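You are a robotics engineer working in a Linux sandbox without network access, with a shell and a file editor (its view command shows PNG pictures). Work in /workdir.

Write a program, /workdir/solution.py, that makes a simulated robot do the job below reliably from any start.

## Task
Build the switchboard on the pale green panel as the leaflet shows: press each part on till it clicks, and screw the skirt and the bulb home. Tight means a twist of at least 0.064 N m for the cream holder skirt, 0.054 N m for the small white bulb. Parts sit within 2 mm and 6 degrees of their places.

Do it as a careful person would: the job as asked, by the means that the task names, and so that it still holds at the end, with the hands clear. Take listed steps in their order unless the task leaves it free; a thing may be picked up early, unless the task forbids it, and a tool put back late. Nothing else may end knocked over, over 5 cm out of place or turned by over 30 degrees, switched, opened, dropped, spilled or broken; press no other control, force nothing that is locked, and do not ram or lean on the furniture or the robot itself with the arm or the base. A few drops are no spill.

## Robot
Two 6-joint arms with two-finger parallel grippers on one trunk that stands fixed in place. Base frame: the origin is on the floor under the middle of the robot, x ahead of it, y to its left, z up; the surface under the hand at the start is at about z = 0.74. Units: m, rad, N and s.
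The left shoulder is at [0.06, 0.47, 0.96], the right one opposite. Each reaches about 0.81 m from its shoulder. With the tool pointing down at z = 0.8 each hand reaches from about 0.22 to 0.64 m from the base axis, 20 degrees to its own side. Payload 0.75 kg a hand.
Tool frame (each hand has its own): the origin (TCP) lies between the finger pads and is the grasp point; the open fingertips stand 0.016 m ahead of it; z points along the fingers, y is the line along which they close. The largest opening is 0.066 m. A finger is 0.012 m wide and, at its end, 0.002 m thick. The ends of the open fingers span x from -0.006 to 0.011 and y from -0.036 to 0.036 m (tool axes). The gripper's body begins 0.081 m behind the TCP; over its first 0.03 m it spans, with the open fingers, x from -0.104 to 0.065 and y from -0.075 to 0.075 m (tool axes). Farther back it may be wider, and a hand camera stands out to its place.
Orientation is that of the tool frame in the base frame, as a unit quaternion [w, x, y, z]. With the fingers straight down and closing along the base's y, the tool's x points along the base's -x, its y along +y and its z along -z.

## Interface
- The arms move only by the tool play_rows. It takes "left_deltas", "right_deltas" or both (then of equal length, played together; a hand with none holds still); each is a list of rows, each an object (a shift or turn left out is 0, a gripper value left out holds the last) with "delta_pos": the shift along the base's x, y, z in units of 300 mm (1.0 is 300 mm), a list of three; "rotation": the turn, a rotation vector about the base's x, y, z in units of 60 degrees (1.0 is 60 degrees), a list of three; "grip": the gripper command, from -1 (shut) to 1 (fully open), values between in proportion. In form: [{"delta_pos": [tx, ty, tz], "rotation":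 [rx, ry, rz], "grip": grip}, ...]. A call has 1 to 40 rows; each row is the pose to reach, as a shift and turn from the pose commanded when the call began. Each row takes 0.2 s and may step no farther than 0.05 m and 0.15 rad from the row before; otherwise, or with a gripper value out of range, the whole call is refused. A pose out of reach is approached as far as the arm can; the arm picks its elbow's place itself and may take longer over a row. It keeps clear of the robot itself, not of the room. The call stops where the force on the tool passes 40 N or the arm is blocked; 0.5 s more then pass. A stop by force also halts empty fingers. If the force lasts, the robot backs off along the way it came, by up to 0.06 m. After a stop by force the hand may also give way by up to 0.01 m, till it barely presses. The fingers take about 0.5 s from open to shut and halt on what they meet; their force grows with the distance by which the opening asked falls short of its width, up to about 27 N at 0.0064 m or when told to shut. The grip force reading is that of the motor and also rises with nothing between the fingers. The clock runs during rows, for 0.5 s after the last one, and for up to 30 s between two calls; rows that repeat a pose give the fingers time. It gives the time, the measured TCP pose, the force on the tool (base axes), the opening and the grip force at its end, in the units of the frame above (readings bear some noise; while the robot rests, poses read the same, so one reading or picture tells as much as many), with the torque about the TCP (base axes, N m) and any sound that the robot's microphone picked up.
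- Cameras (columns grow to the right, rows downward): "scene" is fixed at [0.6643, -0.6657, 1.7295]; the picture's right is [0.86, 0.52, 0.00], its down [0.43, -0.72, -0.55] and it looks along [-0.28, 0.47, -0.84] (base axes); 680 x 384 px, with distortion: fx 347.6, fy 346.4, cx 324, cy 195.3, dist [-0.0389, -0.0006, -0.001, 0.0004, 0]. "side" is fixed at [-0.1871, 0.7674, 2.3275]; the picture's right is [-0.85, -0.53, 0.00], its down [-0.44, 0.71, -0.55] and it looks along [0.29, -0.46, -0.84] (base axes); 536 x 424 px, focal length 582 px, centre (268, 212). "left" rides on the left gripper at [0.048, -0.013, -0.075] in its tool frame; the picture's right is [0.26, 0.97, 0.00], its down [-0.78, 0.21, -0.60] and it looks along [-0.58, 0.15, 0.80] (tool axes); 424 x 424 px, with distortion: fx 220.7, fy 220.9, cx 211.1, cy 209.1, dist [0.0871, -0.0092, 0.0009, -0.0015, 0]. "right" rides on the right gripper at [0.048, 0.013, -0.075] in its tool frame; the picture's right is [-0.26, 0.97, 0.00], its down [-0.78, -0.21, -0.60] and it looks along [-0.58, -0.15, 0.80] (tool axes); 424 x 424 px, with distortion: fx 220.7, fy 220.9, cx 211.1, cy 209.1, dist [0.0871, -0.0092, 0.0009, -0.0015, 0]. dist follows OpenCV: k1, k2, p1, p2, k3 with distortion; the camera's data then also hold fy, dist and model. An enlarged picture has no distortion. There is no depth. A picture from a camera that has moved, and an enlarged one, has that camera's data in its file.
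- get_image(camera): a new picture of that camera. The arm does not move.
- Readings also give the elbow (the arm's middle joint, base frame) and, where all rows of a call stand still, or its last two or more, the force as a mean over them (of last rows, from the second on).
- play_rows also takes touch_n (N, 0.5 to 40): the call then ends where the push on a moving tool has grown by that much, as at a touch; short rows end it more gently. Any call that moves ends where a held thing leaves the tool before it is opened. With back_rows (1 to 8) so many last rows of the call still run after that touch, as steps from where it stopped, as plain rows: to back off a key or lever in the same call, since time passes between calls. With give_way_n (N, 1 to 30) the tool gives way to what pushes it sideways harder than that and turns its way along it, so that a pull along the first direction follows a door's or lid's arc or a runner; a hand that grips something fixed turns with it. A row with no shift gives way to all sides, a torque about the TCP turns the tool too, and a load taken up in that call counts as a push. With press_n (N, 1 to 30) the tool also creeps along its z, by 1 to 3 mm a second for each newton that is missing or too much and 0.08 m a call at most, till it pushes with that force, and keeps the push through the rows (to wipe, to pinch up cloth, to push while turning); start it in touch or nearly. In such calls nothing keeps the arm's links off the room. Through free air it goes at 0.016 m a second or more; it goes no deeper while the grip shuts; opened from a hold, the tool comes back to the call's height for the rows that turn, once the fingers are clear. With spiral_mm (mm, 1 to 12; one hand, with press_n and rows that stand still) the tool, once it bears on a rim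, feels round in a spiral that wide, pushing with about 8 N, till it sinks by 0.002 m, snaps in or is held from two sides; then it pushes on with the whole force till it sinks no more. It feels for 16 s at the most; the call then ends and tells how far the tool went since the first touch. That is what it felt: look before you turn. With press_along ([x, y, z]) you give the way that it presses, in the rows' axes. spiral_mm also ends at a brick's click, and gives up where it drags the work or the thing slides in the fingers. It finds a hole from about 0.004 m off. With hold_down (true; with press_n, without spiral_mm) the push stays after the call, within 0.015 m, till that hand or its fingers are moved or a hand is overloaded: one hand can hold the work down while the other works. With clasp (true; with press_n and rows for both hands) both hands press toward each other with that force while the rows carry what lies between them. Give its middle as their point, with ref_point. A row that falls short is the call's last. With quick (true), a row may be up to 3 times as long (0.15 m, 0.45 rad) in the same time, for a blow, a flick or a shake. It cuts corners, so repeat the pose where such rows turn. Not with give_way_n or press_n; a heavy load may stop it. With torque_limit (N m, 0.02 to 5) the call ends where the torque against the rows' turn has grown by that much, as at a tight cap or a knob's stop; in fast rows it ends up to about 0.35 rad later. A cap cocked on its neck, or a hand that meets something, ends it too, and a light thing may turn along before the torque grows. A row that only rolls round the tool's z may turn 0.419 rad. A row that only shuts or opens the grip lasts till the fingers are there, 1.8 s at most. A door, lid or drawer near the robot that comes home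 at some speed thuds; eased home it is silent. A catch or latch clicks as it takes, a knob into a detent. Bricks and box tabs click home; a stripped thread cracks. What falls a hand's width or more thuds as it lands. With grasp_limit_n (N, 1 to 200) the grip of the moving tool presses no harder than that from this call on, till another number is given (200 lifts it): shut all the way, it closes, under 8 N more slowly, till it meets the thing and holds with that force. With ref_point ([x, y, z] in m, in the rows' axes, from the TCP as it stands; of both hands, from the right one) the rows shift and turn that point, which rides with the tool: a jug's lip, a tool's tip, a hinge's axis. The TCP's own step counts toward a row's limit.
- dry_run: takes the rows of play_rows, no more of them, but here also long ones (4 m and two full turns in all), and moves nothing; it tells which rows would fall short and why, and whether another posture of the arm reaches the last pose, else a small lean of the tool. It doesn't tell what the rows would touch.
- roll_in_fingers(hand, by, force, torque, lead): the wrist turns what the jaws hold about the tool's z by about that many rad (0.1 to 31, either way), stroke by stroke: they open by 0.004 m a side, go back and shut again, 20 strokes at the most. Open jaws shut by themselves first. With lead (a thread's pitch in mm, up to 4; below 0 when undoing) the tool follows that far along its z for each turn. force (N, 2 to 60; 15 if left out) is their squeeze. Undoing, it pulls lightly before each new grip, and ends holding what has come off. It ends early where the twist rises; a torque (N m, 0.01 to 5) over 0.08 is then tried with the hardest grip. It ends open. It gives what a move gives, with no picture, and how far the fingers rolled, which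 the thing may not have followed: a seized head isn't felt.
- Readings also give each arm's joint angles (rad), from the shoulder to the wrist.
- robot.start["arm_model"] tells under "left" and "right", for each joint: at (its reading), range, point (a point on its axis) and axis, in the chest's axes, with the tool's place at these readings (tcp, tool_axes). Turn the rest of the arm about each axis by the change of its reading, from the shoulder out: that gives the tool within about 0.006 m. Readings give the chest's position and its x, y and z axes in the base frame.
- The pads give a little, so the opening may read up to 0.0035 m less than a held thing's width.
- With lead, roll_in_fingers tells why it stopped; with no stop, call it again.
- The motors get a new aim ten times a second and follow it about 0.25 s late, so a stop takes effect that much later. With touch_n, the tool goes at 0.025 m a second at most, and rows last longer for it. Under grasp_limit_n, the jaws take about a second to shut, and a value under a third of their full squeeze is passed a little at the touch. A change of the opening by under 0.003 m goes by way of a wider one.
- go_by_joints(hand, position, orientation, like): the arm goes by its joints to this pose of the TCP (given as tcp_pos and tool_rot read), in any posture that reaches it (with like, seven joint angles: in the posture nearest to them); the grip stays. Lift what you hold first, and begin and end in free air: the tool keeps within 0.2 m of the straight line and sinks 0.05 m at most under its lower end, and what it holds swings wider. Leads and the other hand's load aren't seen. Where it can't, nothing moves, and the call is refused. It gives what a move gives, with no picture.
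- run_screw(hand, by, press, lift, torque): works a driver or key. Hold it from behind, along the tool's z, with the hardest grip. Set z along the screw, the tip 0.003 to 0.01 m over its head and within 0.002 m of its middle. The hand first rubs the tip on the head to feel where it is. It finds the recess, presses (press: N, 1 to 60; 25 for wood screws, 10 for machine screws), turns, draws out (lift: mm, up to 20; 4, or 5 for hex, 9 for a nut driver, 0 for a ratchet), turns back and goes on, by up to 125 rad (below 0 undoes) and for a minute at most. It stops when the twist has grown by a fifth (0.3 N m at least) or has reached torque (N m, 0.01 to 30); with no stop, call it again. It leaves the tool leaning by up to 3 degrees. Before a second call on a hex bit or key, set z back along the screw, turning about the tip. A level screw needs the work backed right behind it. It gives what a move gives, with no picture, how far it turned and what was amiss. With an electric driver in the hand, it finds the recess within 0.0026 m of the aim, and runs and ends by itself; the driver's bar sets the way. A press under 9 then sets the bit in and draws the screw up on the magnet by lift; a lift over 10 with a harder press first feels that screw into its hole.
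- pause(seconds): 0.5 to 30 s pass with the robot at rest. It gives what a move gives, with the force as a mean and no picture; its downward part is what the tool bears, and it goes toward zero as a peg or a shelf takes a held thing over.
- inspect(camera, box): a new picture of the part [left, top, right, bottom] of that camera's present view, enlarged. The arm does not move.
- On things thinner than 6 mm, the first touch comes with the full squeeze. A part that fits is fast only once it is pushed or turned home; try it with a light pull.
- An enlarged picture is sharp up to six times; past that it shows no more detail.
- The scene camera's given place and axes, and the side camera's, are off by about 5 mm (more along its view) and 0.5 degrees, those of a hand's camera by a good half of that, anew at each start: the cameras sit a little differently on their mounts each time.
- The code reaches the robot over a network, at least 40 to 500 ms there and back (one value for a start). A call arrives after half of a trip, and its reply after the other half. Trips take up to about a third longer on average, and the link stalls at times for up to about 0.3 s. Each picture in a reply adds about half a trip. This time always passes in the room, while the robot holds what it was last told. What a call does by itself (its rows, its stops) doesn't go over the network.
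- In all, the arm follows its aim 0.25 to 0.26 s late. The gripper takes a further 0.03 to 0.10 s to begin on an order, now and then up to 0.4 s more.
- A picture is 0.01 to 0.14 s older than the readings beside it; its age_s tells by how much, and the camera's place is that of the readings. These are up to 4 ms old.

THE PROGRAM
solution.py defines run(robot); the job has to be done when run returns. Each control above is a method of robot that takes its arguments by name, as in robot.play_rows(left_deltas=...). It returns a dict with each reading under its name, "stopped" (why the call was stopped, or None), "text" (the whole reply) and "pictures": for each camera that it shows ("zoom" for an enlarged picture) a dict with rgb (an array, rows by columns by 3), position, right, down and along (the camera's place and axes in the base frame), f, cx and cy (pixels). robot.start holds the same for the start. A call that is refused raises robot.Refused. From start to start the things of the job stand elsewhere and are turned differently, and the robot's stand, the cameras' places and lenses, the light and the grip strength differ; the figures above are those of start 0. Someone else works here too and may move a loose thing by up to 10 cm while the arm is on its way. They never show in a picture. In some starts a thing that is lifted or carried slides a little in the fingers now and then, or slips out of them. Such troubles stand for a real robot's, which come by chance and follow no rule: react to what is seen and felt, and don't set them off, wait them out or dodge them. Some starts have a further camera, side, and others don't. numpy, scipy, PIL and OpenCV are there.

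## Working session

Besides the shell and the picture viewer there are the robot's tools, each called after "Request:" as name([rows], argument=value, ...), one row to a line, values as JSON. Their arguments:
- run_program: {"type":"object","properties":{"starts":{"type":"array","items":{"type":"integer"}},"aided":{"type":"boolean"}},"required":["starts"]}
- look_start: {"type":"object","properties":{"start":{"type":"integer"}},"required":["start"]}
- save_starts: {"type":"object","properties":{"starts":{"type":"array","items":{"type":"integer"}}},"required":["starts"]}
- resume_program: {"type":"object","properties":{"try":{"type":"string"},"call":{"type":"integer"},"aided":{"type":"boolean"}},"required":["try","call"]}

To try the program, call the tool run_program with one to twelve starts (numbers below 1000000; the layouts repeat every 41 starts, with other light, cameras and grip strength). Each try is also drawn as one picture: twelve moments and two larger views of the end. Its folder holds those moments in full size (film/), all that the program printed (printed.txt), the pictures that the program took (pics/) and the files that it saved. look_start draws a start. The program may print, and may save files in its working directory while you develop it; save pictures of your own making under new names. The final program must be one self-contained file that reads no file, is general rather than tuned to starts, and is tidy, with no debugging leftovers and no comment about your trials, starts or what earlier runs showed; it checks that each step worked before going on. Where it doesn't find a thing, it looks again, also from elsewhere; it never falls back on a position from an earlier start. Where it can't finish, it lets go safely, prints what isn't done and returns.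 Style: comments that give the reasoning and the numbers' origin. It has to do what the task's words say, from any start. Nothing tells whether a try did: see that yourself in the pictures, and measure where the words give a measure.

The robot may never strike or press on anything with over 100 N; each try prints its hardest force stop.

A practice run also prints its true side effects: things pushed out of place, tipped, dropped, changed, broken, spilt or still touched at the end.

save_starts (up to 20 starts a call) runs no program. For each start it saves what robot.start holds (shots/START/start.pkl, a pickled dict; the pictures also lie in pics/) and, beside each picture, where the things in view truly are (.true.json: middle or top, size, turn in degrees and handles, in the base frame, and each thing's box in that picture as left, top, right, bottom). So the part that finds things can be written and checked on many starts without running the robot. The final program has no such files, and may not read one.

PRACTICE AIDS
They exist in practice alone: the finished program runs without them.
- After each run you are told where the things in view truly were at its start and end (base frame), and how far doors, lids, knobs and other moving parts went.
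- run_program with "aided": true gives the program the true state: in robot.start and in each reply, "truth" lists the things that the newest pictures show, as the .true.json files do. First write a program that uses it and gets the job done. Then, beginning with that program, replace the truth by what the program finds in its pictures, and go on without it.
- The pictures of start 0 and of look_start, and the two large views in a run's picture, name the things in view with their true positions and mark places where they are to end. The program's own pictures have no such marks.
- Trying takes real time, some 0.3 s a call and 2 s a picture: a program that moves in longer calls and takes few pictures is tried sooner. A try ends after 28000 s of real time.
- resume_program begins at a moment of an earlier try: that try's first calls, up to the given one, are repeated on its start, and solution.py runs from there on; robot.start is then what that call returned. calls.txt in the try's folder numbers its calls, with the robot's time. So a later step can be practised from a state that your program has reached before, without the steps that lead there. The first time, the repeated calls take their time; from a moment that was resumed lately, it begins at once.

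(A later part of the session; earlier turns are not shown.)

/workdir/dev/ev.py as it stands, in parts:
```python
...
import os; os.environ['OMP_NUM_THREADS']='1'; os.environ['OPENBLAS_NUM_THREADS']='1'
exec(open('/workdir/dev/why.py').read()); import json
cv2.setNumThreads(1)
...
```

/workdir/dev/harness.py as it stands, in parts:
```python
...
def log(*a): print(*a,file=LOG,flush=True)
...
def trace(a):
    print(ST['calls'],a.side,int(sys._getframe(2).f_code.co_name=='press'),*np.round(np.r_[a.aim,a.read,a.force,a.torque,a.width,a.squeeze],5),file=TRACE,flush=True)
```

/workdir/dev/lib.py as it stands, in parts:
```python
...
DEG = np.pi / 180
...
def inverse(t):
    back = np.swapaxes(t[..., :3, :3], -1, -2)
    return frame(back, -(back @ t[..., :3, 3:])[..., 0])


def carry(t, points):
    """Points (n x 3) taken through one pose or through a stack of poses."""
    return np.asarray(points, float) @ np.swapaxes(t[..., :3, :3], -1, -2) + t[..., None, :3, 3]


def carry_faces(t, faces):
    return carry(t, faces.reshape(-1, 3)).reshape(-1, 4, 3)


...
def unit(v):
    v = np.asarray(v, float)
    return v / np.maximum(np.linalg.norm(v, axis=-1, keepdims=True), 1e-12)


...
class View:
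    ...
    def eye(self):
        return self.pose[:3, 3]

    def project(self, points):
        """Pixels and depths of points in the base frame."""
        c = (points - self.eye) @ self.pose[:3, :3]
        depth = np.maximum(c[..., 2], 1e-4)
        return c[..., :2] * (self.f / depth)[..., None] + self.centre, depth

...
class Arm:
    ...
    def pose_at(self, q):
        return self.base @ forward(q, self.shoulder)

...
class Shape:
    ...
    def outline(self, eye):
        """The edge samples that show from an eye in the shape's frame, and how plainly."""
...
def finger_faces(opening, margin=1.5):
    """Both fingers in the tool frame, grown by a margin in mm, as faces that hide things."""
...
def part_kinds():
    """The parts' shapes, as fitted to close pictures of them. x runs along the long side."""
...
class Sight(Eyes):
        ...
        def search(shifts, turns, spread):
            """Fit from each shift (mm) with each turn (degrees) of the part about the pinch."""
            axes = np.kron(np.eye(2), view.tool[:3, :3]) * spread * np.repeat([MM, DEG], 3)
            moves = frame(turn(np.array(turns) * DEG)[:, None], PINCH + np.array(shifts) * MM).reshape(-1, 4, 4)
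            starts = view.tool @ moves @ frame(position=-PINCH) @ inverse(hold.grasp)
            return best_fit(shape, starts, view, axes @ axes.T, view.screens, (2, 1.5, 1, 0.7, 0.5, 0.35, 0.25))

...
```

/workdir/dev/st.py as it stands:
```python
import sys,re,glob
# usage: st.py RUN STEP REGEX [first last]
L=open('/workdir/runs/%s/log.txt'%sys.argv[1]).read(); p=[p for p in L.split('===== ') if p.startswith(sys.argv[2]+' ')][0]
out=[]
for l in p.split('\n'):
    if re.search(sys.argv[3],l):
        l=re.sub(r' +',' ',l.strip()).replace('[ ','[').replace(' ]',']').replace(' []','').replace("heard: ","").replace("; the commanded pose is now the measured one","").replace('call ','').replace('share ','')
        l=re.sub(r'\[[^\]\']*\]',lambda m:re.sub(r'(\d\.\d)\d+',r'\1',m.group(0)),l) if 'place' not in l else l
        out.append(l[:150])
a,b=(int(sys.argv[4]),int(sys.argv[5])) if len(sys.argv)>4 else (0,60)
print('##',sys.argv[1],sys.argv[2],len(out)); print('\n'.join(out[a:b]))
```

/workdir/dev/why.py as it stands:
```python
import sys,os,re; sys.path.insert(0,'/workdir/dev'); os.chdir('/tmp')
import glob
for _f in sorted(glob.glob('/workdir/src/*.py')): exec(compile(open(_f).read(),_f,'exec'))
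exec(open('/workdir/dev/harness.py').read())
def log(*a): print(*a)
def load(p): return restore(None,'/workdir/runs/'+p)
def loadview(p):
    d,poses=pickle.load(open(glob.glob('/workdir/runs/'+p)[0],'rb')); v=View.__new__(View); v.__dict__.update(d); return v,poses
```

```bash
cd /workdir && cat > dev/sk.py <<'E'
import sys,re,glob
# one line per run: strokes of a step. usage: sk.py RUNGLOB STEP
for r in sorted(glob.glob('/workdir/runs/'+sys.argv[1])):
    L=open(r+'/log.txt').read(); p=[p for p in L.split('===== ') if p.startswith(sys.argv[2]+' ')]
    if not p: continue
    out=[]; last=None
    for l in p[0].split('\n'):
        if 'heard' in l and 'pop' in l: out.append('G!' if 'grip_gently' in l else 'T!' if re.search(r'stroke \[',l) else '<%s>!'%l.split()[3].split('>')[-2:][0])
        m=re.search(r'strokes (\w+) cost \S+ lean (\d+) angle (\d+)',l)
        if m and m.groups()!=last: last=m.groups(); out.append('[%s %s %s]'%last)
        m=re.search(r'stroke h (\S+) turned (\d+)',l)
        if m: out.append(m.group(1)+('S%s'%m.group(2) if 'STOP' in l else '')+' ')
    print(r[-7:],''.join(out))
E
python3 dev/sk.py '025_*' 18; python3 dev/sk.py '025_*' 16
```

```text
start20 [right 0 120]G!10.6 G!9.3 8.0 6.7 G!5.3 T!4.3 G!2.9 G!1.9S55 1.3S10 0.4S10 
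start21 [right 0 120]10.5 9.1 G!8.0 7.0 5.6 T!4.3 3.2 2.0S70 G!1.2 1.4S0 1.1S10 
start22 [right 8 120]T!10.4 G!9.3 8.2 G!6.3 5.8 G!3.9 G!3.5 T!2.3 1.5S5 0.9S15 
start23 <let_go>![left 38 90]10.0 T!8.6 T!8.3 T!7.7 T!6.7 T!6.1 G!5.5 T!4.5 T!3.6 T!2.6 1.3S30 T!0.6 T!1.1 T!1.8 1.6S15 T!0.5 T!1.3 T!1.2 1.4S15 G!0.4 T!1.3 G!1.8 T!1.3 1.4S5 G!0.4 T!1.7 T!1.2 T!1.2 1.3S15 T!0.3 
start24 [right 30 120]G!10.3S75 G!9.5 G!8.2 T!7.0 G!5.8 G!4.7 G!3.5 G!2.8 G!1.2 G!1.4 G!1.2 G!1.1 G!1.3 G!1.4 G!1.2 G!1.3 G!1.1 G!1.3 G!1.1 G!1.2 G!1.2 G!1.0 G!1.2 G!1.0 
start26 [right 8 120]T!9.9 G!9.0 G!8.1 T!6.7 T!5.7 G!4.4 T!3.3 T!2.1 G!1.3 T!1.4S5 G!1.3 G!1.3 1.1S0 G!0.5 1.2S5 G!0.3 G!1.1S90 G!1.2 G!1.3 G!1.4 G!1.4 1.4S0 G!0.6S75 G!1.2S95 G!1.2 G!1.4 G!1.3 
start27 [right 8 120]G!10.3 G!9.1 T!7.8 G!6.8 G!5.7 G!4.4 T!3.2 G!2.1 G!1.4 G!1.4 G!1.4 G!1.4 G!1.3 G!1.3 T!1.3S0 G!1.4 G!1.3 G!1.4 G!1.3 G!1.3 G!1.4 G!1.4 G!1.3 G!1.3 
start28 [right 8 120]G!10.7 9.5 T!7.4 G!7.2 5.8 T!3.7 3.5 G!1.4 1.8S40 0.7S5 
start29 [right 8 120]G!10.8 T!9.4 T!8.1 G!7.0 G!5.9 G!4.8 T!3.5 G!2.2 1.6S20 G!0.4S75 T!1.7S5 G!1.7 G!1.6 G!1.6 G!1.6 G!1.5 G!1.7 G!1.6 G!1.6 G!1.6 G!1.3 G!1.6 G!1.6 G!1.6 G!1.5 
start30 [right 0 120]T!10.5 T!9.5 T!8.3 T!7.2 T!5.9 T!4.6 T!3.4 T!2.4 1.5S5 1.3S5 
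start36 [right 30 90]G!9.8 G!8.8 G!8.1 G!7.1 G!6.1 G!5.5 G!4.4 G!3.5 G!2.8 T!1.8 G!1.2 G!1.1 G!1.0 T!1.0 G!1.0 G!1.1 G!0.9 G!1.1 T!0.8 G!1.0 G!1.0 G!1.1 G!1.1 G!1.1 
start20 <slide_in>!<6.66]>![right 0 120]6.4 5.3 4.4 3.6 2.7 1.5 0.6S30 0.5S5 
start21 <slide_in>!<6.14]>![right 0 120]6.4 5.0 4.3 3.4 T!2.4 1.8 0.6S20 0.5S5 
start22 [right 8 120]6.3 5.0 4.2 3.3 2.5 1.5 0.5S0 0.6S0 
start23 [left 38 90]5.7 4.3 3.7 3.1 2.4 1.7 1.2 0.3 -0.2S30 -0.2S45 -0.1S45 -0.2S20 
start24 [right 23 120]6.0 4.9 4.1 3.3 2.4 1.5 0.6S15 0.5S10 
start26 [right 0 120]6.5 5.3 4.4 3.5S65 3.1 2.1S80 1.3S65 0.7S35 T!0.5 0.5S15 0.6S5 
start27 [right 8 120]G!6.3 5.4 G!4.1 3.6 2.4 G!1.5 1.0S10 0.6S50 G!0.5 G!0.7 0.7S0 G!0.6 G!0.5S15 G!0.5 G!0.5 G!0.5S120 T!0.7 0.8S0 G!0.6 G!0.5S110 0.5S60 0.5S5 
start28 [right 0 120]6.2 5.2 4.3 3.5 2.4 1.5 0.5S10 0.6S5 
start29 [right 0 120]6.3 5.3 4.3 3.4 2.6 1.7 0.6S15 0.6S20 
start30 [right 0 120]6.4 5.2 4.2 3.3 2.4 1.5S120 0.6S55 0.4S10 
start36 [right 30 90]5.6 4.9 4.2 T!3.5 3.1 2.2 1.6 1.0 T!0.1S30 0.3S25 0.4S50 T!0.3S50 0.2S0 0.4S15 
```

```bash
cd /workdir && cat > dev/gr.py <<'E'
# grips of screw strokes: offset by camera, shift of the readings, pops. usage: gr.py STEP RUN...
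exec(open('/workdir/dev/why.py').read())
step=sys.argv[1]; Z={'18':.051,'16':.0125}[step]
for r in sys.argv[2:]:
    job=load(r+'/state_%s.pkl'%step); T=np.loadtxt('/workdir/runs/%s/trace.txt'%r); L=open('/workdir/runs/%s/log.txt'%r).read()
    p=[p for p in L.split('===== ') if p.startswith(step+' ')][0].split('\n'); c0=int(re.search(r'== state %s call (\d+)'%step,L).group(1))
    pops={int(m.group(1)) for l in p for m in [re.search(r'call (\d+) .*pop',l)] if m}
    T=T[T[:,0]>c0]; W,SQ=T[:,-2],T[:,-1]
    grips=[k for k in range(1,len(T)-2) if W[k-1]>.05 and .038<W[k]<.049 and np.abs(T[k,3:9]-T[k-1,3:9]).max()<1e-6 and np.abs(T[k+1,3:9]-T[k,3:9]).max()<1e-6 and SQ[k+1]<22 and np.abs(T[k+2,3:9]-T[k,3:9]).max()>.02]
    views=[]; 
    for l in p:
        m=re.search(r'(\d+)_seated',l)
        if m: last=m.group(1)
        if ' stroke h' in l: views.append(last)
    held=[]
    for l in p:
        m=re.search(r'(\d+)_held',l)
        if m: v,ps=loadview(r+'/v_%s_held.pkl'%m.group(1)); held.append(carry(inverse(v.tool)@ps[0],[[0,0,Z]])[0,1]*1e3)
    print('##',r,len(grips),len(views),'held y',np.array(held))
    for k,n in list(zip(grips,views))[:int(os.environ.get('N',9))]:
        arm=next(a for a in job.arms if a.side==T[k,1]); P=[arm.pose_at(T[j,9:15]+arm.offsets) for j in (k-1,k,k+1)]
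        v,ps=loadview(r+'/v_%s_seated.pkl'%n); g=carry(ps[0],[[0,0,Z]]); loc=carry(inverse(P[0]),g)[0]*1e3
        d=[(inverse(P[0])@x)[:3,3]*1e3 for x in P[1:]]; rad=unit((P[0][:3,3]-arm.shoulder)*[1,1,0])
        print('  %s far %2.0f rad %.2f off'%(n,np.linalg.norm(v.tool[:3,3]-P[0][:3,3])*1e3,abs(rad@P[0][:3,1])),loc[:2],'shift y %.2f %.2f'%(d[0][1],d[1][1]),'w %.1f %.1f sq %.1f %.1f'%(W[k]*1e3,W[k+1]*1e3,SQ[k],SQ[k+1]),['G6','G10','T'][[int(T[k+j,0]) in pops for j in range(3)].index(True)] if any(int(T[k+j,0]) in pops for j in range(3)) else '')
E
N=8 python3 dev/gr.py 18 025_start{20,21,22,23,24,26,27,28,29,30,36}
```

```text
## 025_start20 10 10 held y [-0.7  -0.76 -0.79]
  273 far 47 rad 0.44 off [0.96 0.1 ] shift y 0.12 0.11 w 43.3 43.4 sq 6.9 9.3 G6
  279 far 42 rad 0.44 off [-0.5   0.12] shift y -0.73 -0.75 w 43.1 43.3 sq 7.5 9.7 G6
  285 far 44 rad 0.44 off [0.8 0.1] shift y -1.11 -1.12 w 43.7 43.3 sq 5.4 8.6 
  287 far  5 rad 0.44 off [0.65 0.07] shift y -0.93 -0.93 w 42.7 42.7 sq 7.6 8.0 
  289 far  3 rad 0.43 off [-0.66  0.5 ] shift y -0.50 -0.50 w 42.8 42.8 sq 8.2 8.3 G6
  295 far 46 rad 0.44 off [ 0.41 -0.24] shift y -1.75 -1.62 w 42.9 42.8 sq 6.1 9.3 T
  301 far 45 rad 0.43 off [-0.12 -0.83] shift y -1.60 -1.60 w 43.4 43.4 sq 7.9 8.4 G6
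  307 far 42 rad 0.44 off [0.79 0.2 ] shift y -0.20 -0.22 w 43.3 43.0 sq 6.5 9.3 G6
## 025_start21 11 11 held y [1.15 1.27 1.26 1.29 1.29 1.3  1.32 1.26 1.24]
  275 far 45 rad 0.48 off [0.05 0.73] shift y 1.71 1.62 w 43.4 43.4 sq 8.3 8.3 
  277 far  2 rad 0.48 off [-0.09  0.78] shift y 1.99 1.99 w 42.9 43.1 sq 7.2 9.6 
  279 far  7 rad 0.48 off [-0.02 -0.43] shift y -0.12 -0.12 w 43.1 43.1 sq 8.0 8.1 G6
  285 far 43 rad 0.49 off [0.05 0.69] shift y 1.69 1.69 w 42.6 42.6 sq 7.0 9.5 
  287 far  2 rad 0.49 off [0.5 0.1] shift y 1.10 1.10 w 42.5 42.6 sq 7.7 9.3 
  289 far  4 rad 0.48 off [ 0.27 -0.51] shift y 0.59 0.59 w 42.9 42.9 sq 7.7 7.8 T
  295 far 44 rad 0.48 off [ 0.46 -0.49] shift y 0.60 0.60 w 42.7 42.6 sq 8.1 8.4 
  297 far  3 rad 0.48 off [0.49 0.9 ] shift y 2.07 1.97 w 42.8 42.7 sq 7.7 9.9 
## 025_start22 10 10 held y [0.8  0.86 0.91]
  244 far 42 rad 0.91 off [-0.01 -0.29] shift y -0.02 -0.02 w 42.9 42.9 sq 7.5 8.4 T
  250 far 42 rad 0.91 off [0.75 0.39] shift y 0.61 0.59 w 42.9 43.0 sq 6.6 8.0 G6
  256 far 47 rad 0.91 off [-0.34 -0.17] shift y 0.80 0.67 w 42.8 42.4 sq 4.4 8.7 
  258 far  2 rad 0.91 off [-0.37  0.03] shift y -0.20 -0.20 w 42.7 42.4 sq 5.8 8.4 G6
  264 far 44 rad 0.91 off [0.23 0.44] shift y 1.20 1.20 w 42.6 42.2 sq 3.9 8.1 
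  266 far  2 rad 0.91 off [-0.66 -1.22] shift y -0.43 -0.63 w 43.0 42.5 sq 4.2 8.3 G6
  272 far 44 rad 0.91 off [0.02 0.45] shift y 0.57 0.57 w 42.5 42.3 sq 6.8 8.3 G6
  278 far 42 rad 0.91 off [0.2  0.23] shift y 0.87 0.97 w 42.8 42.4 sq 4.4 8.3 T
## 025_start23 30 30 held y [-0.84 -0.94 -0.96]
  248 far 43 rad 0.68 off [-0.14 -0.1 ] shift y 0.21 0.20 w 44.0 43.9 sq 5.5 8.4 
  250 far  1 rad 0.67 off [-0.59  0.53] shift y 0.62 0.61 w 43.4 43.4 sq 4.2 9.1 T
  256 far 42 rad 0.67 off [0.46 0.21] shift y 0.91 0.91 w 43.2 42.8 sq 4.1 8.5 T
  262 far 45 rad 0.68 off [-0.56 -0.67] shift y -0.21 -0.21 w 42.9 42.6 sq 3.7 8.4 T
  268 far 40 rad 0.67 off [0.53 0.28] shift y 0.37 0.37 w 43.1 42.8 sq 4.6 8.1 T
  274 far 43 rad 0.68 off [0.15 0.18] shift y 0.59 0.49 w 42.3 42.5 sq 6.3 9.0 T
  280 far 43 rad 0.68 off [ 0.75 -0.33] shift y 0.80 0.80 w 42.9 42.8 sq 5.7 8.9 G6
  286 far 44 rad 0.67 off [1.48 0.52] shift y 0.92 0.89 w 42.9 42.8 sq 6.0 8.2 T
## 025_start24 24 24 held y [0.2  0.13 0.15]
  252 far 43 rad 0.81 off [0.52 0.13] shift y 0.90 0.99 w 43.7 43.6 sq 7.6 9.5 G6
  259 far 42 rad 0.80 off [0.15 0.46] shift y 0.79 0.56 w 43.5 43.2 sq 6.6 9.5 G6
  265 far 43 rad 0.80 off [-0.33  0.16] shift y -0.34 -0.43 w 42.5 42.5 sq 7.2 9.6 G6
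  271 far 40 rad 0.80 off [0.18 0.46] shift y -0.90 -0.91 w 42.6 42.5 sq 7.8 10.2 T
  277 far 40 rad 0.80 off [-0.42  0.2 ] shift y 0.09 0.07 w 42.7 42.5 sq 8.1 9.2 G6
  283 far 43 rad 0.80 off [-1.14 -0.54] shift y -0.30 -0.30 w 42.4 42.2 sq 6.9 9.6 G6
  289 far 41 rad 0.80 off [ 0.67 -0.01] shift y -0.82 -0.81 w 42.9 42.3 sq 4.8 8.5 G6
  295 far 39 rad 0.80 off [0.93 0.29] shift y 0.71 0.61 w 43.1 42.6 sq 5.5 9.0 G6
## 025_start26 27 27 held y [-0.78 -0.67 -0.69]
  258 far 42 rad 0.77 off [-0.87 -0.76] shift y -1.47 -1.47 w 43.1 43.0 sq 7.4 9.4 T
  264 far 43 rad 0.77 off [0.09 0.01] shift y -0.19 -0.09 w 43.1 42.9 sq 7.3 9.6 G6
  270 far 44 rad 0.77 off [ 0.4  -0.09] shift y -0.22 -0.30 w 42.9 42.8 sq 6.9 9.8 G6
  276 far 42 rad 0.77 off [0.8 0.1] shift y -0.71 -0.78 w 43.0 42.9 sq 5.9 9.1 T
  282 far 41 rad 0.77 off [0.79 0.38] shift y -0.60 -0.60 w 43.1 42.6 sq 5.8 9.2 T
  288 far 40 rad 0.76 off [ 0.8  -0.23] shift y -0.70 -0.60 w 43.3 42.9 sq 6.7 9.1 G6
  294 far 44 rad 0.77 off [-0.19  0.16] shift y -0.71 -0.81 w 42.9 42.9 sq 5.5 9.4 T
  300 far 42 rad 0.76 off [0.28 0.39] shift y -0.50 -0.57 w 42.9 42.7 sq 7.2 9.6 T
## 025_start27 24 24 held y [0.34 0.4  0.38]
  304 far 39 rad 0.91 off [0.22 0.12] shift y 0.48 0.02 w 42.7 42.7 sq 7.2 9.4 G6
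  310 far 45 rad 0.91 off [ 0.09 -0.13] shift y 0.05 0.06 w 42.4 42.3 sq 6.6 9.2 G6
  316 far 42 rad 0.91 off [0.43 0.56] shift y -1.05 -1.05 w 42.6 42.4 sq 6.2 9.2 T
  322 far 43 rad 0.91 off [0.63 0.71] shift y 0.31 0.19 w 42.6 42.5 sq 7.0 8.9 G6
  328 far 41 rad 0.91 off [0.16 0.4 ] shift y 0.03 -0.17 w 42.9 42.3 sq 3.9 8.4 G6
  334 far 42 rad 0.91 off [0.26 0.34] shift y 0.18 0.17 w 42.5 42.3 sq 7.4 9.7 G6
  340 far 43 rad 0.91 off [-0.75  0.25] shift y -1.17 -1.14 w 42.7 42.5 sq 6.7 9.4 T
  346 far 44 rad 0.91 off [-0.11 -0.31] shift y -0.76 -0.73 w 42.9 42.5 sq 4.3 8.6 G6
## 025_start28 10 10 held y [-0.3  -0.31 -0.27 -0.27 -0.29]
  245 far 41 rad 0.76 off [-0.18  0.04] shift y 0.39 -0.06 w 43.9 43.6 sq 5.5 8.5 G6
  251 far 42 rad 0.77 off [ 0.31 -0.21] shift y 0.38 0.29 w 43.5 43.5 sq 7.1 7.7 
  253 far  1 rad 0.76 off [-0.7  -0.18] shift y 0.11 0.03 w 43.6 43.6 sq 6.3 8.1 T
  259 far 40 rad 0.77 off [0.25 0.23] shift y 0.08 0.21 w 43.6 43.4 sq 6.5 7.6 G6
  265 far 42 rad 0.77 off [ 0.23 -0.01] shift y 0.99 0.87 w 43.8 44.0 sq 6.6 7.9 
  267 far  1 rad 0.77 off [-1.03 -0.35] shift y 0.08 0.09 w 43.8 43.5 sq 4.1 8.6 T
  273 far 39 rad 0.77 off [-0.46  0.27] shift y 0.82 0.71 w 43.8 43.7 sq 6.0 7.9 
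  275 far  1 rad 0.77 off [-0.24 -0.76] shift y 0.08 0.01 w 44.0 43.4 sq 3.6 8.2 G6
## 025_start29 25 25 held y [0.16 0.29 0.23]
  247 far 42 rad 0.76 off [ 0.16 -0.12] shift y -0.01 -0.62 w 44.2 43.7 sq 4.5 10.2 G6
  253 far 42 rad 0.76 off [0.94 0.49] shift y -0.69 -0.79 w 44.1 43.7 sq 4.8 10.3 T
  259 far 43 rad 0.76 off [0.8  0.33] shift y -0.80 -0.80 w 43.9 43.8 sq 4.9 9.9 T
  265 far 42 rad 0.76 off [ 0.17 -0.31] shift y -0.89 -0.89 w 43.8 43.5 sq 5.2 10.8 G6
  271 far 42 rad 0.76 off [0.23 0.34] shift y 0.38 0.38 w 44.0 43.6 sq 4.5 9.8 G6
  277 far 45 rad 0.76 off [ 0.17 -0.22] shift y -0.78 -0.78 w 44.1 43.7 sq 4.4 9.9 G6
  283 far 40 rad 0.76 off [0.73 0.19] shift y -1.01 -1.02 w 44.0 43.9 sq 3.7 9.9 T
  289 far 45 rad 0.76 off [0.04 0.16] shift y 0.27 0.20 w 43.7 43.8 sq 4.2 9.5 G6
## 025_start30 10 10 held y [-0.67 -0.64 -0.67]
  242 far 42 rad 0.59 off [ 0.47 -0.5 ] shift y -1.55 -1.56 w 44.0 44.0 sq 6.3 9.3 T
  248 far 44 rad 0.59 off [0.65 0.43] shift y -0.58 -0.58 w 43.7 43.6 sq 7.2 9.5 T
  254 far 42 rad 0.59 off [0.57 0.6 ] shift y -0.58 -0.58 w 43.6 43.7 sq 6.1 10.0 T
  260 far 46 rad 0.59 off [ 0.92 -0.02] shift y -1.07 -1.17 w 43.8 43.3 sq 6.5 9.1 T
  266 far 43 rad 0.59 off [-0.13 -0.79] shift y -1.79 -1.79 w 43.5 43.4 sq 7.3 9.2 T
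  272 far 44 rad 0.59 off [ 1.28 -0.16] shift y -1.40 -1.31 w 43.0 42.7 sq 7.4 10.3 T
  278 far 43 rad 0.59 off [0.68 0.29] shift y -0.79 -0.79 w 42.6 42.6 sq 7.4 9.6 T
  284 far 46 rad 0.59 off [0.62 0.17] shift y -0.49 -0.59 w 43.0 42.6 sq 5.6 9.1 T
## 025_start36 24 24 held y [ 0.13 -0.05 -0.07]
  261 far 43 rad 0.68 off [-0.27  1.08] shift y 0.31 0.31 w 42.6 42.3 sq 4.0 9.0 G6
  267 far 43 rad 0.67 off [-0.85  0.25] shift y -0.29 -0.29 w 42.7 42.6 sq 7.2 9.7 G6
  273 far 39 rad 0.68 off [-0.1   0.62] shift y -1.19 -1.19 w 43.2 43.0 sq 7.8 9.1 G6
  279 far 43 rad 0.68 off [-0.6   0.17] shift y -0.99 -0.98 w 43.8 43.3 sq 4.4 8.7 G6
  285 far 44 rad 0.68 off [-0.25  0.19] shift y -1.10 -1.00 w 44.4 43.9 sq 3.4 9.0 G6
  291 far 40 rad 0.68 off [ 0.65 -0.55] shift y -1.58 -1.58 w 44.0 43.7 sq 5.0 8.5 G6
  297 far 42 rad 0.68 off [0.38 0.69] shift y -0.30 -0.30 w 44.2 44.2 sq 3.2 8.9 G6
  303 far 43 rad 0.68 off [-1.2  -0.19] shift y -0.80 -0.80 w 43.9 43.9 sq 8.0 8.4 G6
```

```bash
cd /workdir && cat > /tmp/t17.py <<'E'
exec(open('/workdir/dev/why.py').read())
ims=[]
for r,names in (('025_start21',('277_seated','27[0-3]_held')),('025_start30',('284_seated','2[34][0-9]_held'))):
    for n in names:
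        f=sorted(glob.glob('/workdir/runs/%s/v_%s.pkl'%(r,n)))[-1]; v,ps=loadview(r+'/'+f.split('/')[-1]); im=cv2.resize(np.clip(v.rgb.astype(float)**.7*5.3,0,255).astype(np.uint8),None,fx=1.8,fy=1.8,interpolation=cv2.INTER_CUBIC)
        for face in carry_faces(v.tool,finger_faces(v.width,0)): cv2.polylines(im,[((v.project(face)[0]+.5)*1.8*16).astype(np.int32)],True,(0,255,0),1,cv2.LINE_AA,4)
        sh=part_kinds()['bulb'].shape; ids,m=sh.outline(carry(inverse(ps[0]),v.eye[None])[0])
        for a in v.project(carry(ps[0],sh.edge_points[ids]))[0]: cv2.circle(im,tuple(((a+.5)*1.8).astype(int)),1,(255,0,255),-1)
        ims.append(im[...,::-1]); print(f,v.width,carry(inverse(v.tool)@ps[0],[[0,0,.051]])*1e3)
    job=load(r+'/state_18.pkl'); a=job.arms[0]; print((inverse(a.given_mount)@a.mount)[:3,3]*1e3,(a.mount-a.given_mount)[:3,3]*1e3,a.offsets/DEG)
cv2.imwrite('/workdir/view/a.png',np.vstack([np.hstack(ims[:2]),np.hstack(ims[2:])]))
E
python3 /tmp/t17.py; sed -n '/^def calibrate/,$p' src/c_panel.py
```

```text
/workdir/runs/025_start21/v_277_seated.pkl 0.0563 [[ 0.55  3.03 11.14]]
/workdir/runs/025_start21/v_272_held.pkl 0.0428 [[ 1.82  1.24 10.27]]
[-1.26 -1.17 -0.56] [ 1.55 -0.89  0.25] [ 0.7  -0.09 -0.08 -1.7   1.05 -0.86]
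/workdir/runs/025_start30/v_284_seated.pkl 0.0559 [[-1.18 -0.98 57.03]]
/workdir/runs/025_start30/v_239_held.pkl 0.0429 [[ 2.59 -0.67 10.69]]
[-0.54  0.64 -3.97] [ 1.93 -0.04 -3.57] [-0.34  0.1   0.3   2.8  -0.77 -0.63]
def calibrate(sightings):
    """Fit the arms' errors and the panel's pose to sightings (arm, view, dot ids, pixels).

    Joint offsets, the camera's seat on the hand and a small tilt of each arm's foot explain
    the pictures to about 0.3 mm. Gives the panel's pose and the misfit that remains.
    """
    arms = list({id(s[0]): s[0] for s in sightings}.values())
    origin = np.mean([(v.on_level(px, PANEL_Z) - DOTS[ids]).mean(0) for _, v, ids, px in sightings], 0)
    # Expected sizes of the errors, from the robot's description: joints, mount, foot.
    scale = np.r_[[0.035] * 6, [0.003] * 3, [0.005] * 3, [0.01] * 2, [0.002] * 3]

    def apply(x):
        for arm, errors in zip(arms, x[3:].reshape(len(arms), -1) * scale):
            arm.offsets = errors[:6]
            arm.mount = frame(turn(errors[9:12]), errors[6:9]) @ arm.given_mount
            tilt = turn([*errors[12:14], 0])
            arm.base = frame(tilt, arm.shoulder - tilt @ arm.shoulder + errors[14:])
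        return frame(spin(2, 0.1 * x[2]), origin + [0.05 * x[0], 0.05 * x[1], 0])

    def misfit(x):
        dots, parts = carry(apply(x), DOTS), []
        for arm, view, ids, pixels in sightings:
            view.tool = arm.pose_at(view.read + arm.offsets)
            view.pose = view.tool @ arm.mount
            projected, depth = view.project(dots[ids])
            parts.append(((projected - pixels) * depth[:, None] / view.f).ravel())
        return np.concatenate(parts)

    fit = least_squares(lambda x: np.r_[misfit(x) / (0.5 * MM), x],
                        np.zeros(3 + len(arms) * len(scale)), loss="soft_l1", f_scale=2)
    return apply(fit.x), 1.5 * np.median(np.abs(misfit(fit.x)))
```

View /workdir/view/a.png

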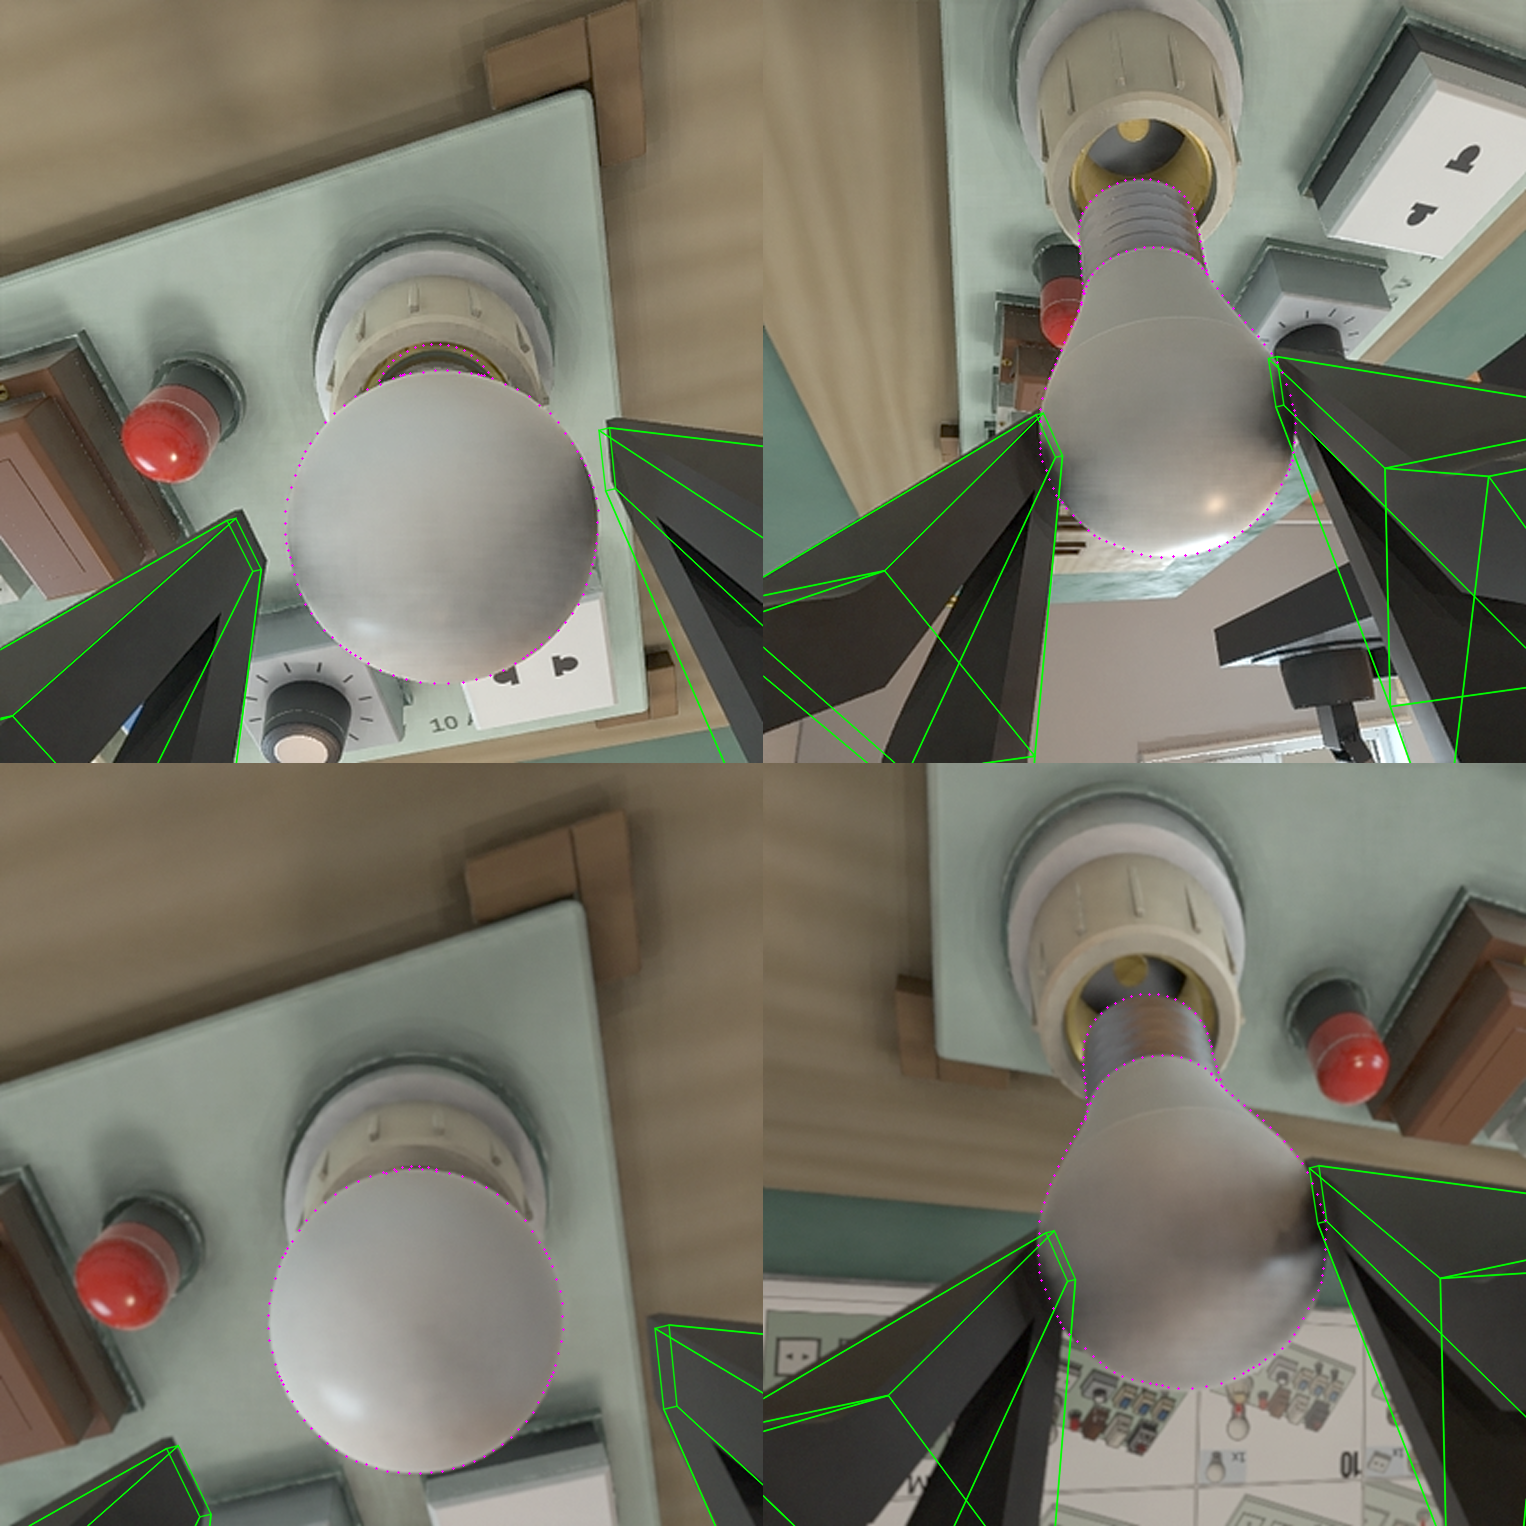

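```bash
cd /workdir && python3 dev/st.py 025_start31 9 'TROUBLE|heard|plan|mouth|relaxed|seated|again|_see |tips|F[0-9]|place|stopped' 0 75; python3 dev/st.py 025_start31 8 'TROUBLE|heard|plan|mouth|relaxed|seated|again|_see |tips' 0 10
```

```text
## 025_start31 9 182
121_see bush 90 q0.79 (308 168)
plan left total 21.0 pinch [-2.3 0. 10.2] lean 0 in part 90 w 14 open 25
place: direct inf via 18.4 (18.1) drop 0 [0.35 0.16 0.76] up 0.0
126_see bush 90 q0.79 (351 151)
plan left total 12.8 pinch [2.3 0. 14.] lean 52 in part 38 w 14 open 25
place: direct 5.8 via 7.4 (6.6) drop 0 [0.28 0. 0.74] up 1.0
mouth [0.2 0.6 6.5] [-0.2 -0.5 0.4] [-2.7 8.7 -0.8] 12.0
F3 [0.1 0.1 -0.0] [0.0 -0.1 0.0] [-1.6 1.3 10.7]
F6 [0. 0.9 -1.2] [0.1 0.1 0.3] [-0.6 0.3 11.9]
F9 [-0.6 1.5 -3.7] [0.1 0.3 0.5] [-1. 0.3 14.7]
F12 [-0.5 1.4 -3.8] [0.4 0.1 0.3] [-3.6 12.1 20.5]
F15 [-0.3 1.4 -3.9] [0.3 0.0 0.2] [-2.8 6.5 23.9]
F18 [-0.2 1.5 -3.9] [0.3 0.0 0.2] [0.2 -5.1 25.6]
relaxed [-0.0 1.1 -0.4] [-0.4 -0.4 0.2] [-1.8 3.1 4.] 12.0
135_seated 0.75 [0.2 0.0 0.1] [-0.6 0.0 0.0]
tips [0.3 0.6 -0.9] [-4.4 12.3 5.]
F3 [0.0 0.2 -0.9] [0.0 -0.0 0.1] [1.2 -4.6 7.8]
F6 [-0.0 0.2 -1.0] [0.1 -0.0 0.2] [-2.3 8.7 11.2]
F9 [0.0 0.3 -1.1] [0.0 0.0 0.2] [0.5 1.5 14.8]
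F12 [0.1 0.4 -1.1] [-0.0 -0.2 0.2] [4.9 -14.2 17.1]
F15 [0.1 0.5 -1.2] [-0.0 -0.2 0.2] [5.1 -15.5 20.7]
F18 [0.0 0.5 -1.2] [0.1 -0.1 -0.3] [-1.5 5.6 23.5]
F21 [0.2 0.6 -1.4] [0.1 -0.0 0.0] [0.6 0.3 27.]
137_seated 0.76 [0.0 0.2 -0.2] [0.4 0.7 -0.0]
F3 [0.2 -0.0 -0.1] [-0.0 -0.1 -0.0] [-1. 0.6 4.8]
F6 [0.1 0.2 -0.1] [0.1 -0.0 0.0] [-4.7 7.6 10.2]
F9 [0.1 0.2 -0.1] [0.1 -0.0 0.0] [2.1 -3.7 12.5]
F12 [0.2 0.4 -0.2] [0.0 -0.0 -0.1] [10.6 -18.9 18.2]
F15 [-0.0 0.6 -0.4] [0.1 0.0 -0.1] [1.2 -3. 19.3]
F18 [-0.2 1.1 -0.7] [0.3 0.0 -0.2] [-2.9 4.4 19.2]
F21 [-1.0 2.5 -1.9] [0.7 0.0 -0.1] [0.6 -2.3 23.2]
TROUBLE Trouble the bush does not click secure>press_again
place: direct inf via 6.9 (6.6) drop 0 [0.28 0. 0.74] up 1.0
138_see bush 0 q0.85 (279 0)
plan right total 0.6 pinch [0. 0. 14.] lean 0 in part 0 w 14 open 25
mouth [-0.3 -0.5 6.3] [-0.0 0.2 -0.0] [8.6 9.7 -0.5] 12.0
F3 [-0.1 -0. -0.5] [0. 0. 0.] [-0.3 -0.4 5.8]
F6 [0.0 0.5 -1.4] [0.1 -0.0 -0.1] [0.6 -0.4 9.6]
F9 [0.0 0.5 -1.4] [0.1 -0.0 -0.1] [-2.5 -1.1 15.1]
F12 [0.0 0.5 -1.5] [0.1 -0.0 -0.1] [5.8 6. 18.7]
F15 [0.1 0.5 -1.5] [0.1 -0.0 -0.2] [-3.3 -4.5 20.8]
F18 [0.2 0.4 -1.5] [0.1 -0.0 0.0] [3.3 3.7 24.9]
relaxed [-0.2 0.3 -0.5] [0. 0.0 0.0] [-0.2 -0.4 1.9] 11.9
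147_seated 0.76 [-0.3 -0.1 -1.5] [0.1 0.6 -0.0]
tips [1.1 1.7 2.3] [-0.3 -0.9 4.5]
F3 [-0. -0. -0.2] [0. 0. 0.] [0.2 -1.1 8.]
F6 [0.1 0. -0.2] [-0. 0. 0.] [2. 0.6 10.2]
F9 [0.8 0.1 -0.4] [0.0 -0.1 -0.1] [-3.2 -3.7 13.3]
F12 [0.8 0.2 -0.4] [0.0 -0.1 -0.1] [1.8 1.9 16.1]
F15 [0.9 0.2 -0.4] [0.0 -0.2 -0.1] [-0.1 -0.9 20.7]
F18 [0.9 0.2 -0.5] [0.0 -0.2 -0.1] [7. 9. 24.1]
F21 [1.3 0.3 -0.6] [0.1 -0.3 -0.2] [3.7 4.8 27.]
149_seated 0.71 [-0.1 -0.2 -1.3] [-1.0 -0.4 -0.]
F3 [-0.4 -0.2 -1.4] [0. 0. 0.0] [3.6 5.1 9.2]
F6 [-0.4 -0.2 -1.5] [0. 0. 0.0] [-8. -11.8 10.6]
F9 [-0.4 -0.2 -1.6] [0.0 0.1 0.] [-8.3 -9. 13.8]
F12 [-0.4 -0.2 -1.6] [0.0 0.1 0.] [-1.4 -3. 17.9]
F15 [-0.4 -0.2 -1.6] [0.0 0. -0.1] [0.5 -2.3 22.6]
F18 [-0.4 -0.2 -1.7] [0.0 0. -0.1] [1.9 3.4 24.2]
F21 [-0.4 -0.4 -2.4] [0.0 0.0 -0.2] [6.8 7.4 27.7]
TROUBLE Trouble the bush does not click secure>press_again
place: direct inf via 6.6 (6.6) drop 0 [0.27 0.05 0.74] up 1.0
150_see bush 0 q0.85 (272 48)
plan right total 0.6 pinch [0. 0. 14.] lean 0 in part 0 w 14 open 25
mouth [0.3 -0. 7.2] [0.0 0.0 0.1] [0.4 -0.3 5.4] 11.9
F3 [-0.1 0.1 -0.4] [0. 0. 0.] [-0.6 -1. 6.5]
F6 [-0.4 0.6 -2.4] [0. 0. 0.1] [1.1 1.8 9.1]
F9 [-0.4 0.6 -2.5] [0. 0. 0.1] [4.6 5.8 15.6]
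F12 [-0.3 0.6 -2.6] [0.0 -0.0 0.1] [8.1 9.3 20.6]
F15 [-0.2 0.6 -2.6] [0.0 -0.0 0.1] [1.4 3.2 21.1]
F18 [-0.3 0.6 -2.6] [0.0 -0.0 0.1] [0.9 1.5 24.5]
relaxed [-0.0 0.9 -0.7] [-0. -0.0 0.0] [0.7 1.2 0.8] 11.9
159_seated 0.72 [-0.0 -0.2 -1.2] [-0.7 0.0 0.]
tips [0.2 0.8 1.4] [0.2 0.8 8.8]
F3 [0.1 0. 0.] [-0. -0. -0.] [-6.6 -8.2 8.6]
## 025_start31 8 6
111_see bush 0 q0.91 (582 138)
plan left total 1.9 pinch [0. 0. 14.] lean 15 in part 15 w 14 open 25
mouth [0.0 -0.5 8.2] [-0.1 -0.1 0.0] [1.4 -0.1 5.] 12.1
!! 486 fetch>press_on>press ['snap']
relaxed [-0.7 0.4 1.2] [0.1 0.3 -0.0] [2.6 -4.4 0.6] 12.1
120_seated 0.81 [-0.0 0.2 0.2] [0.2 0.4 -0.0]
```

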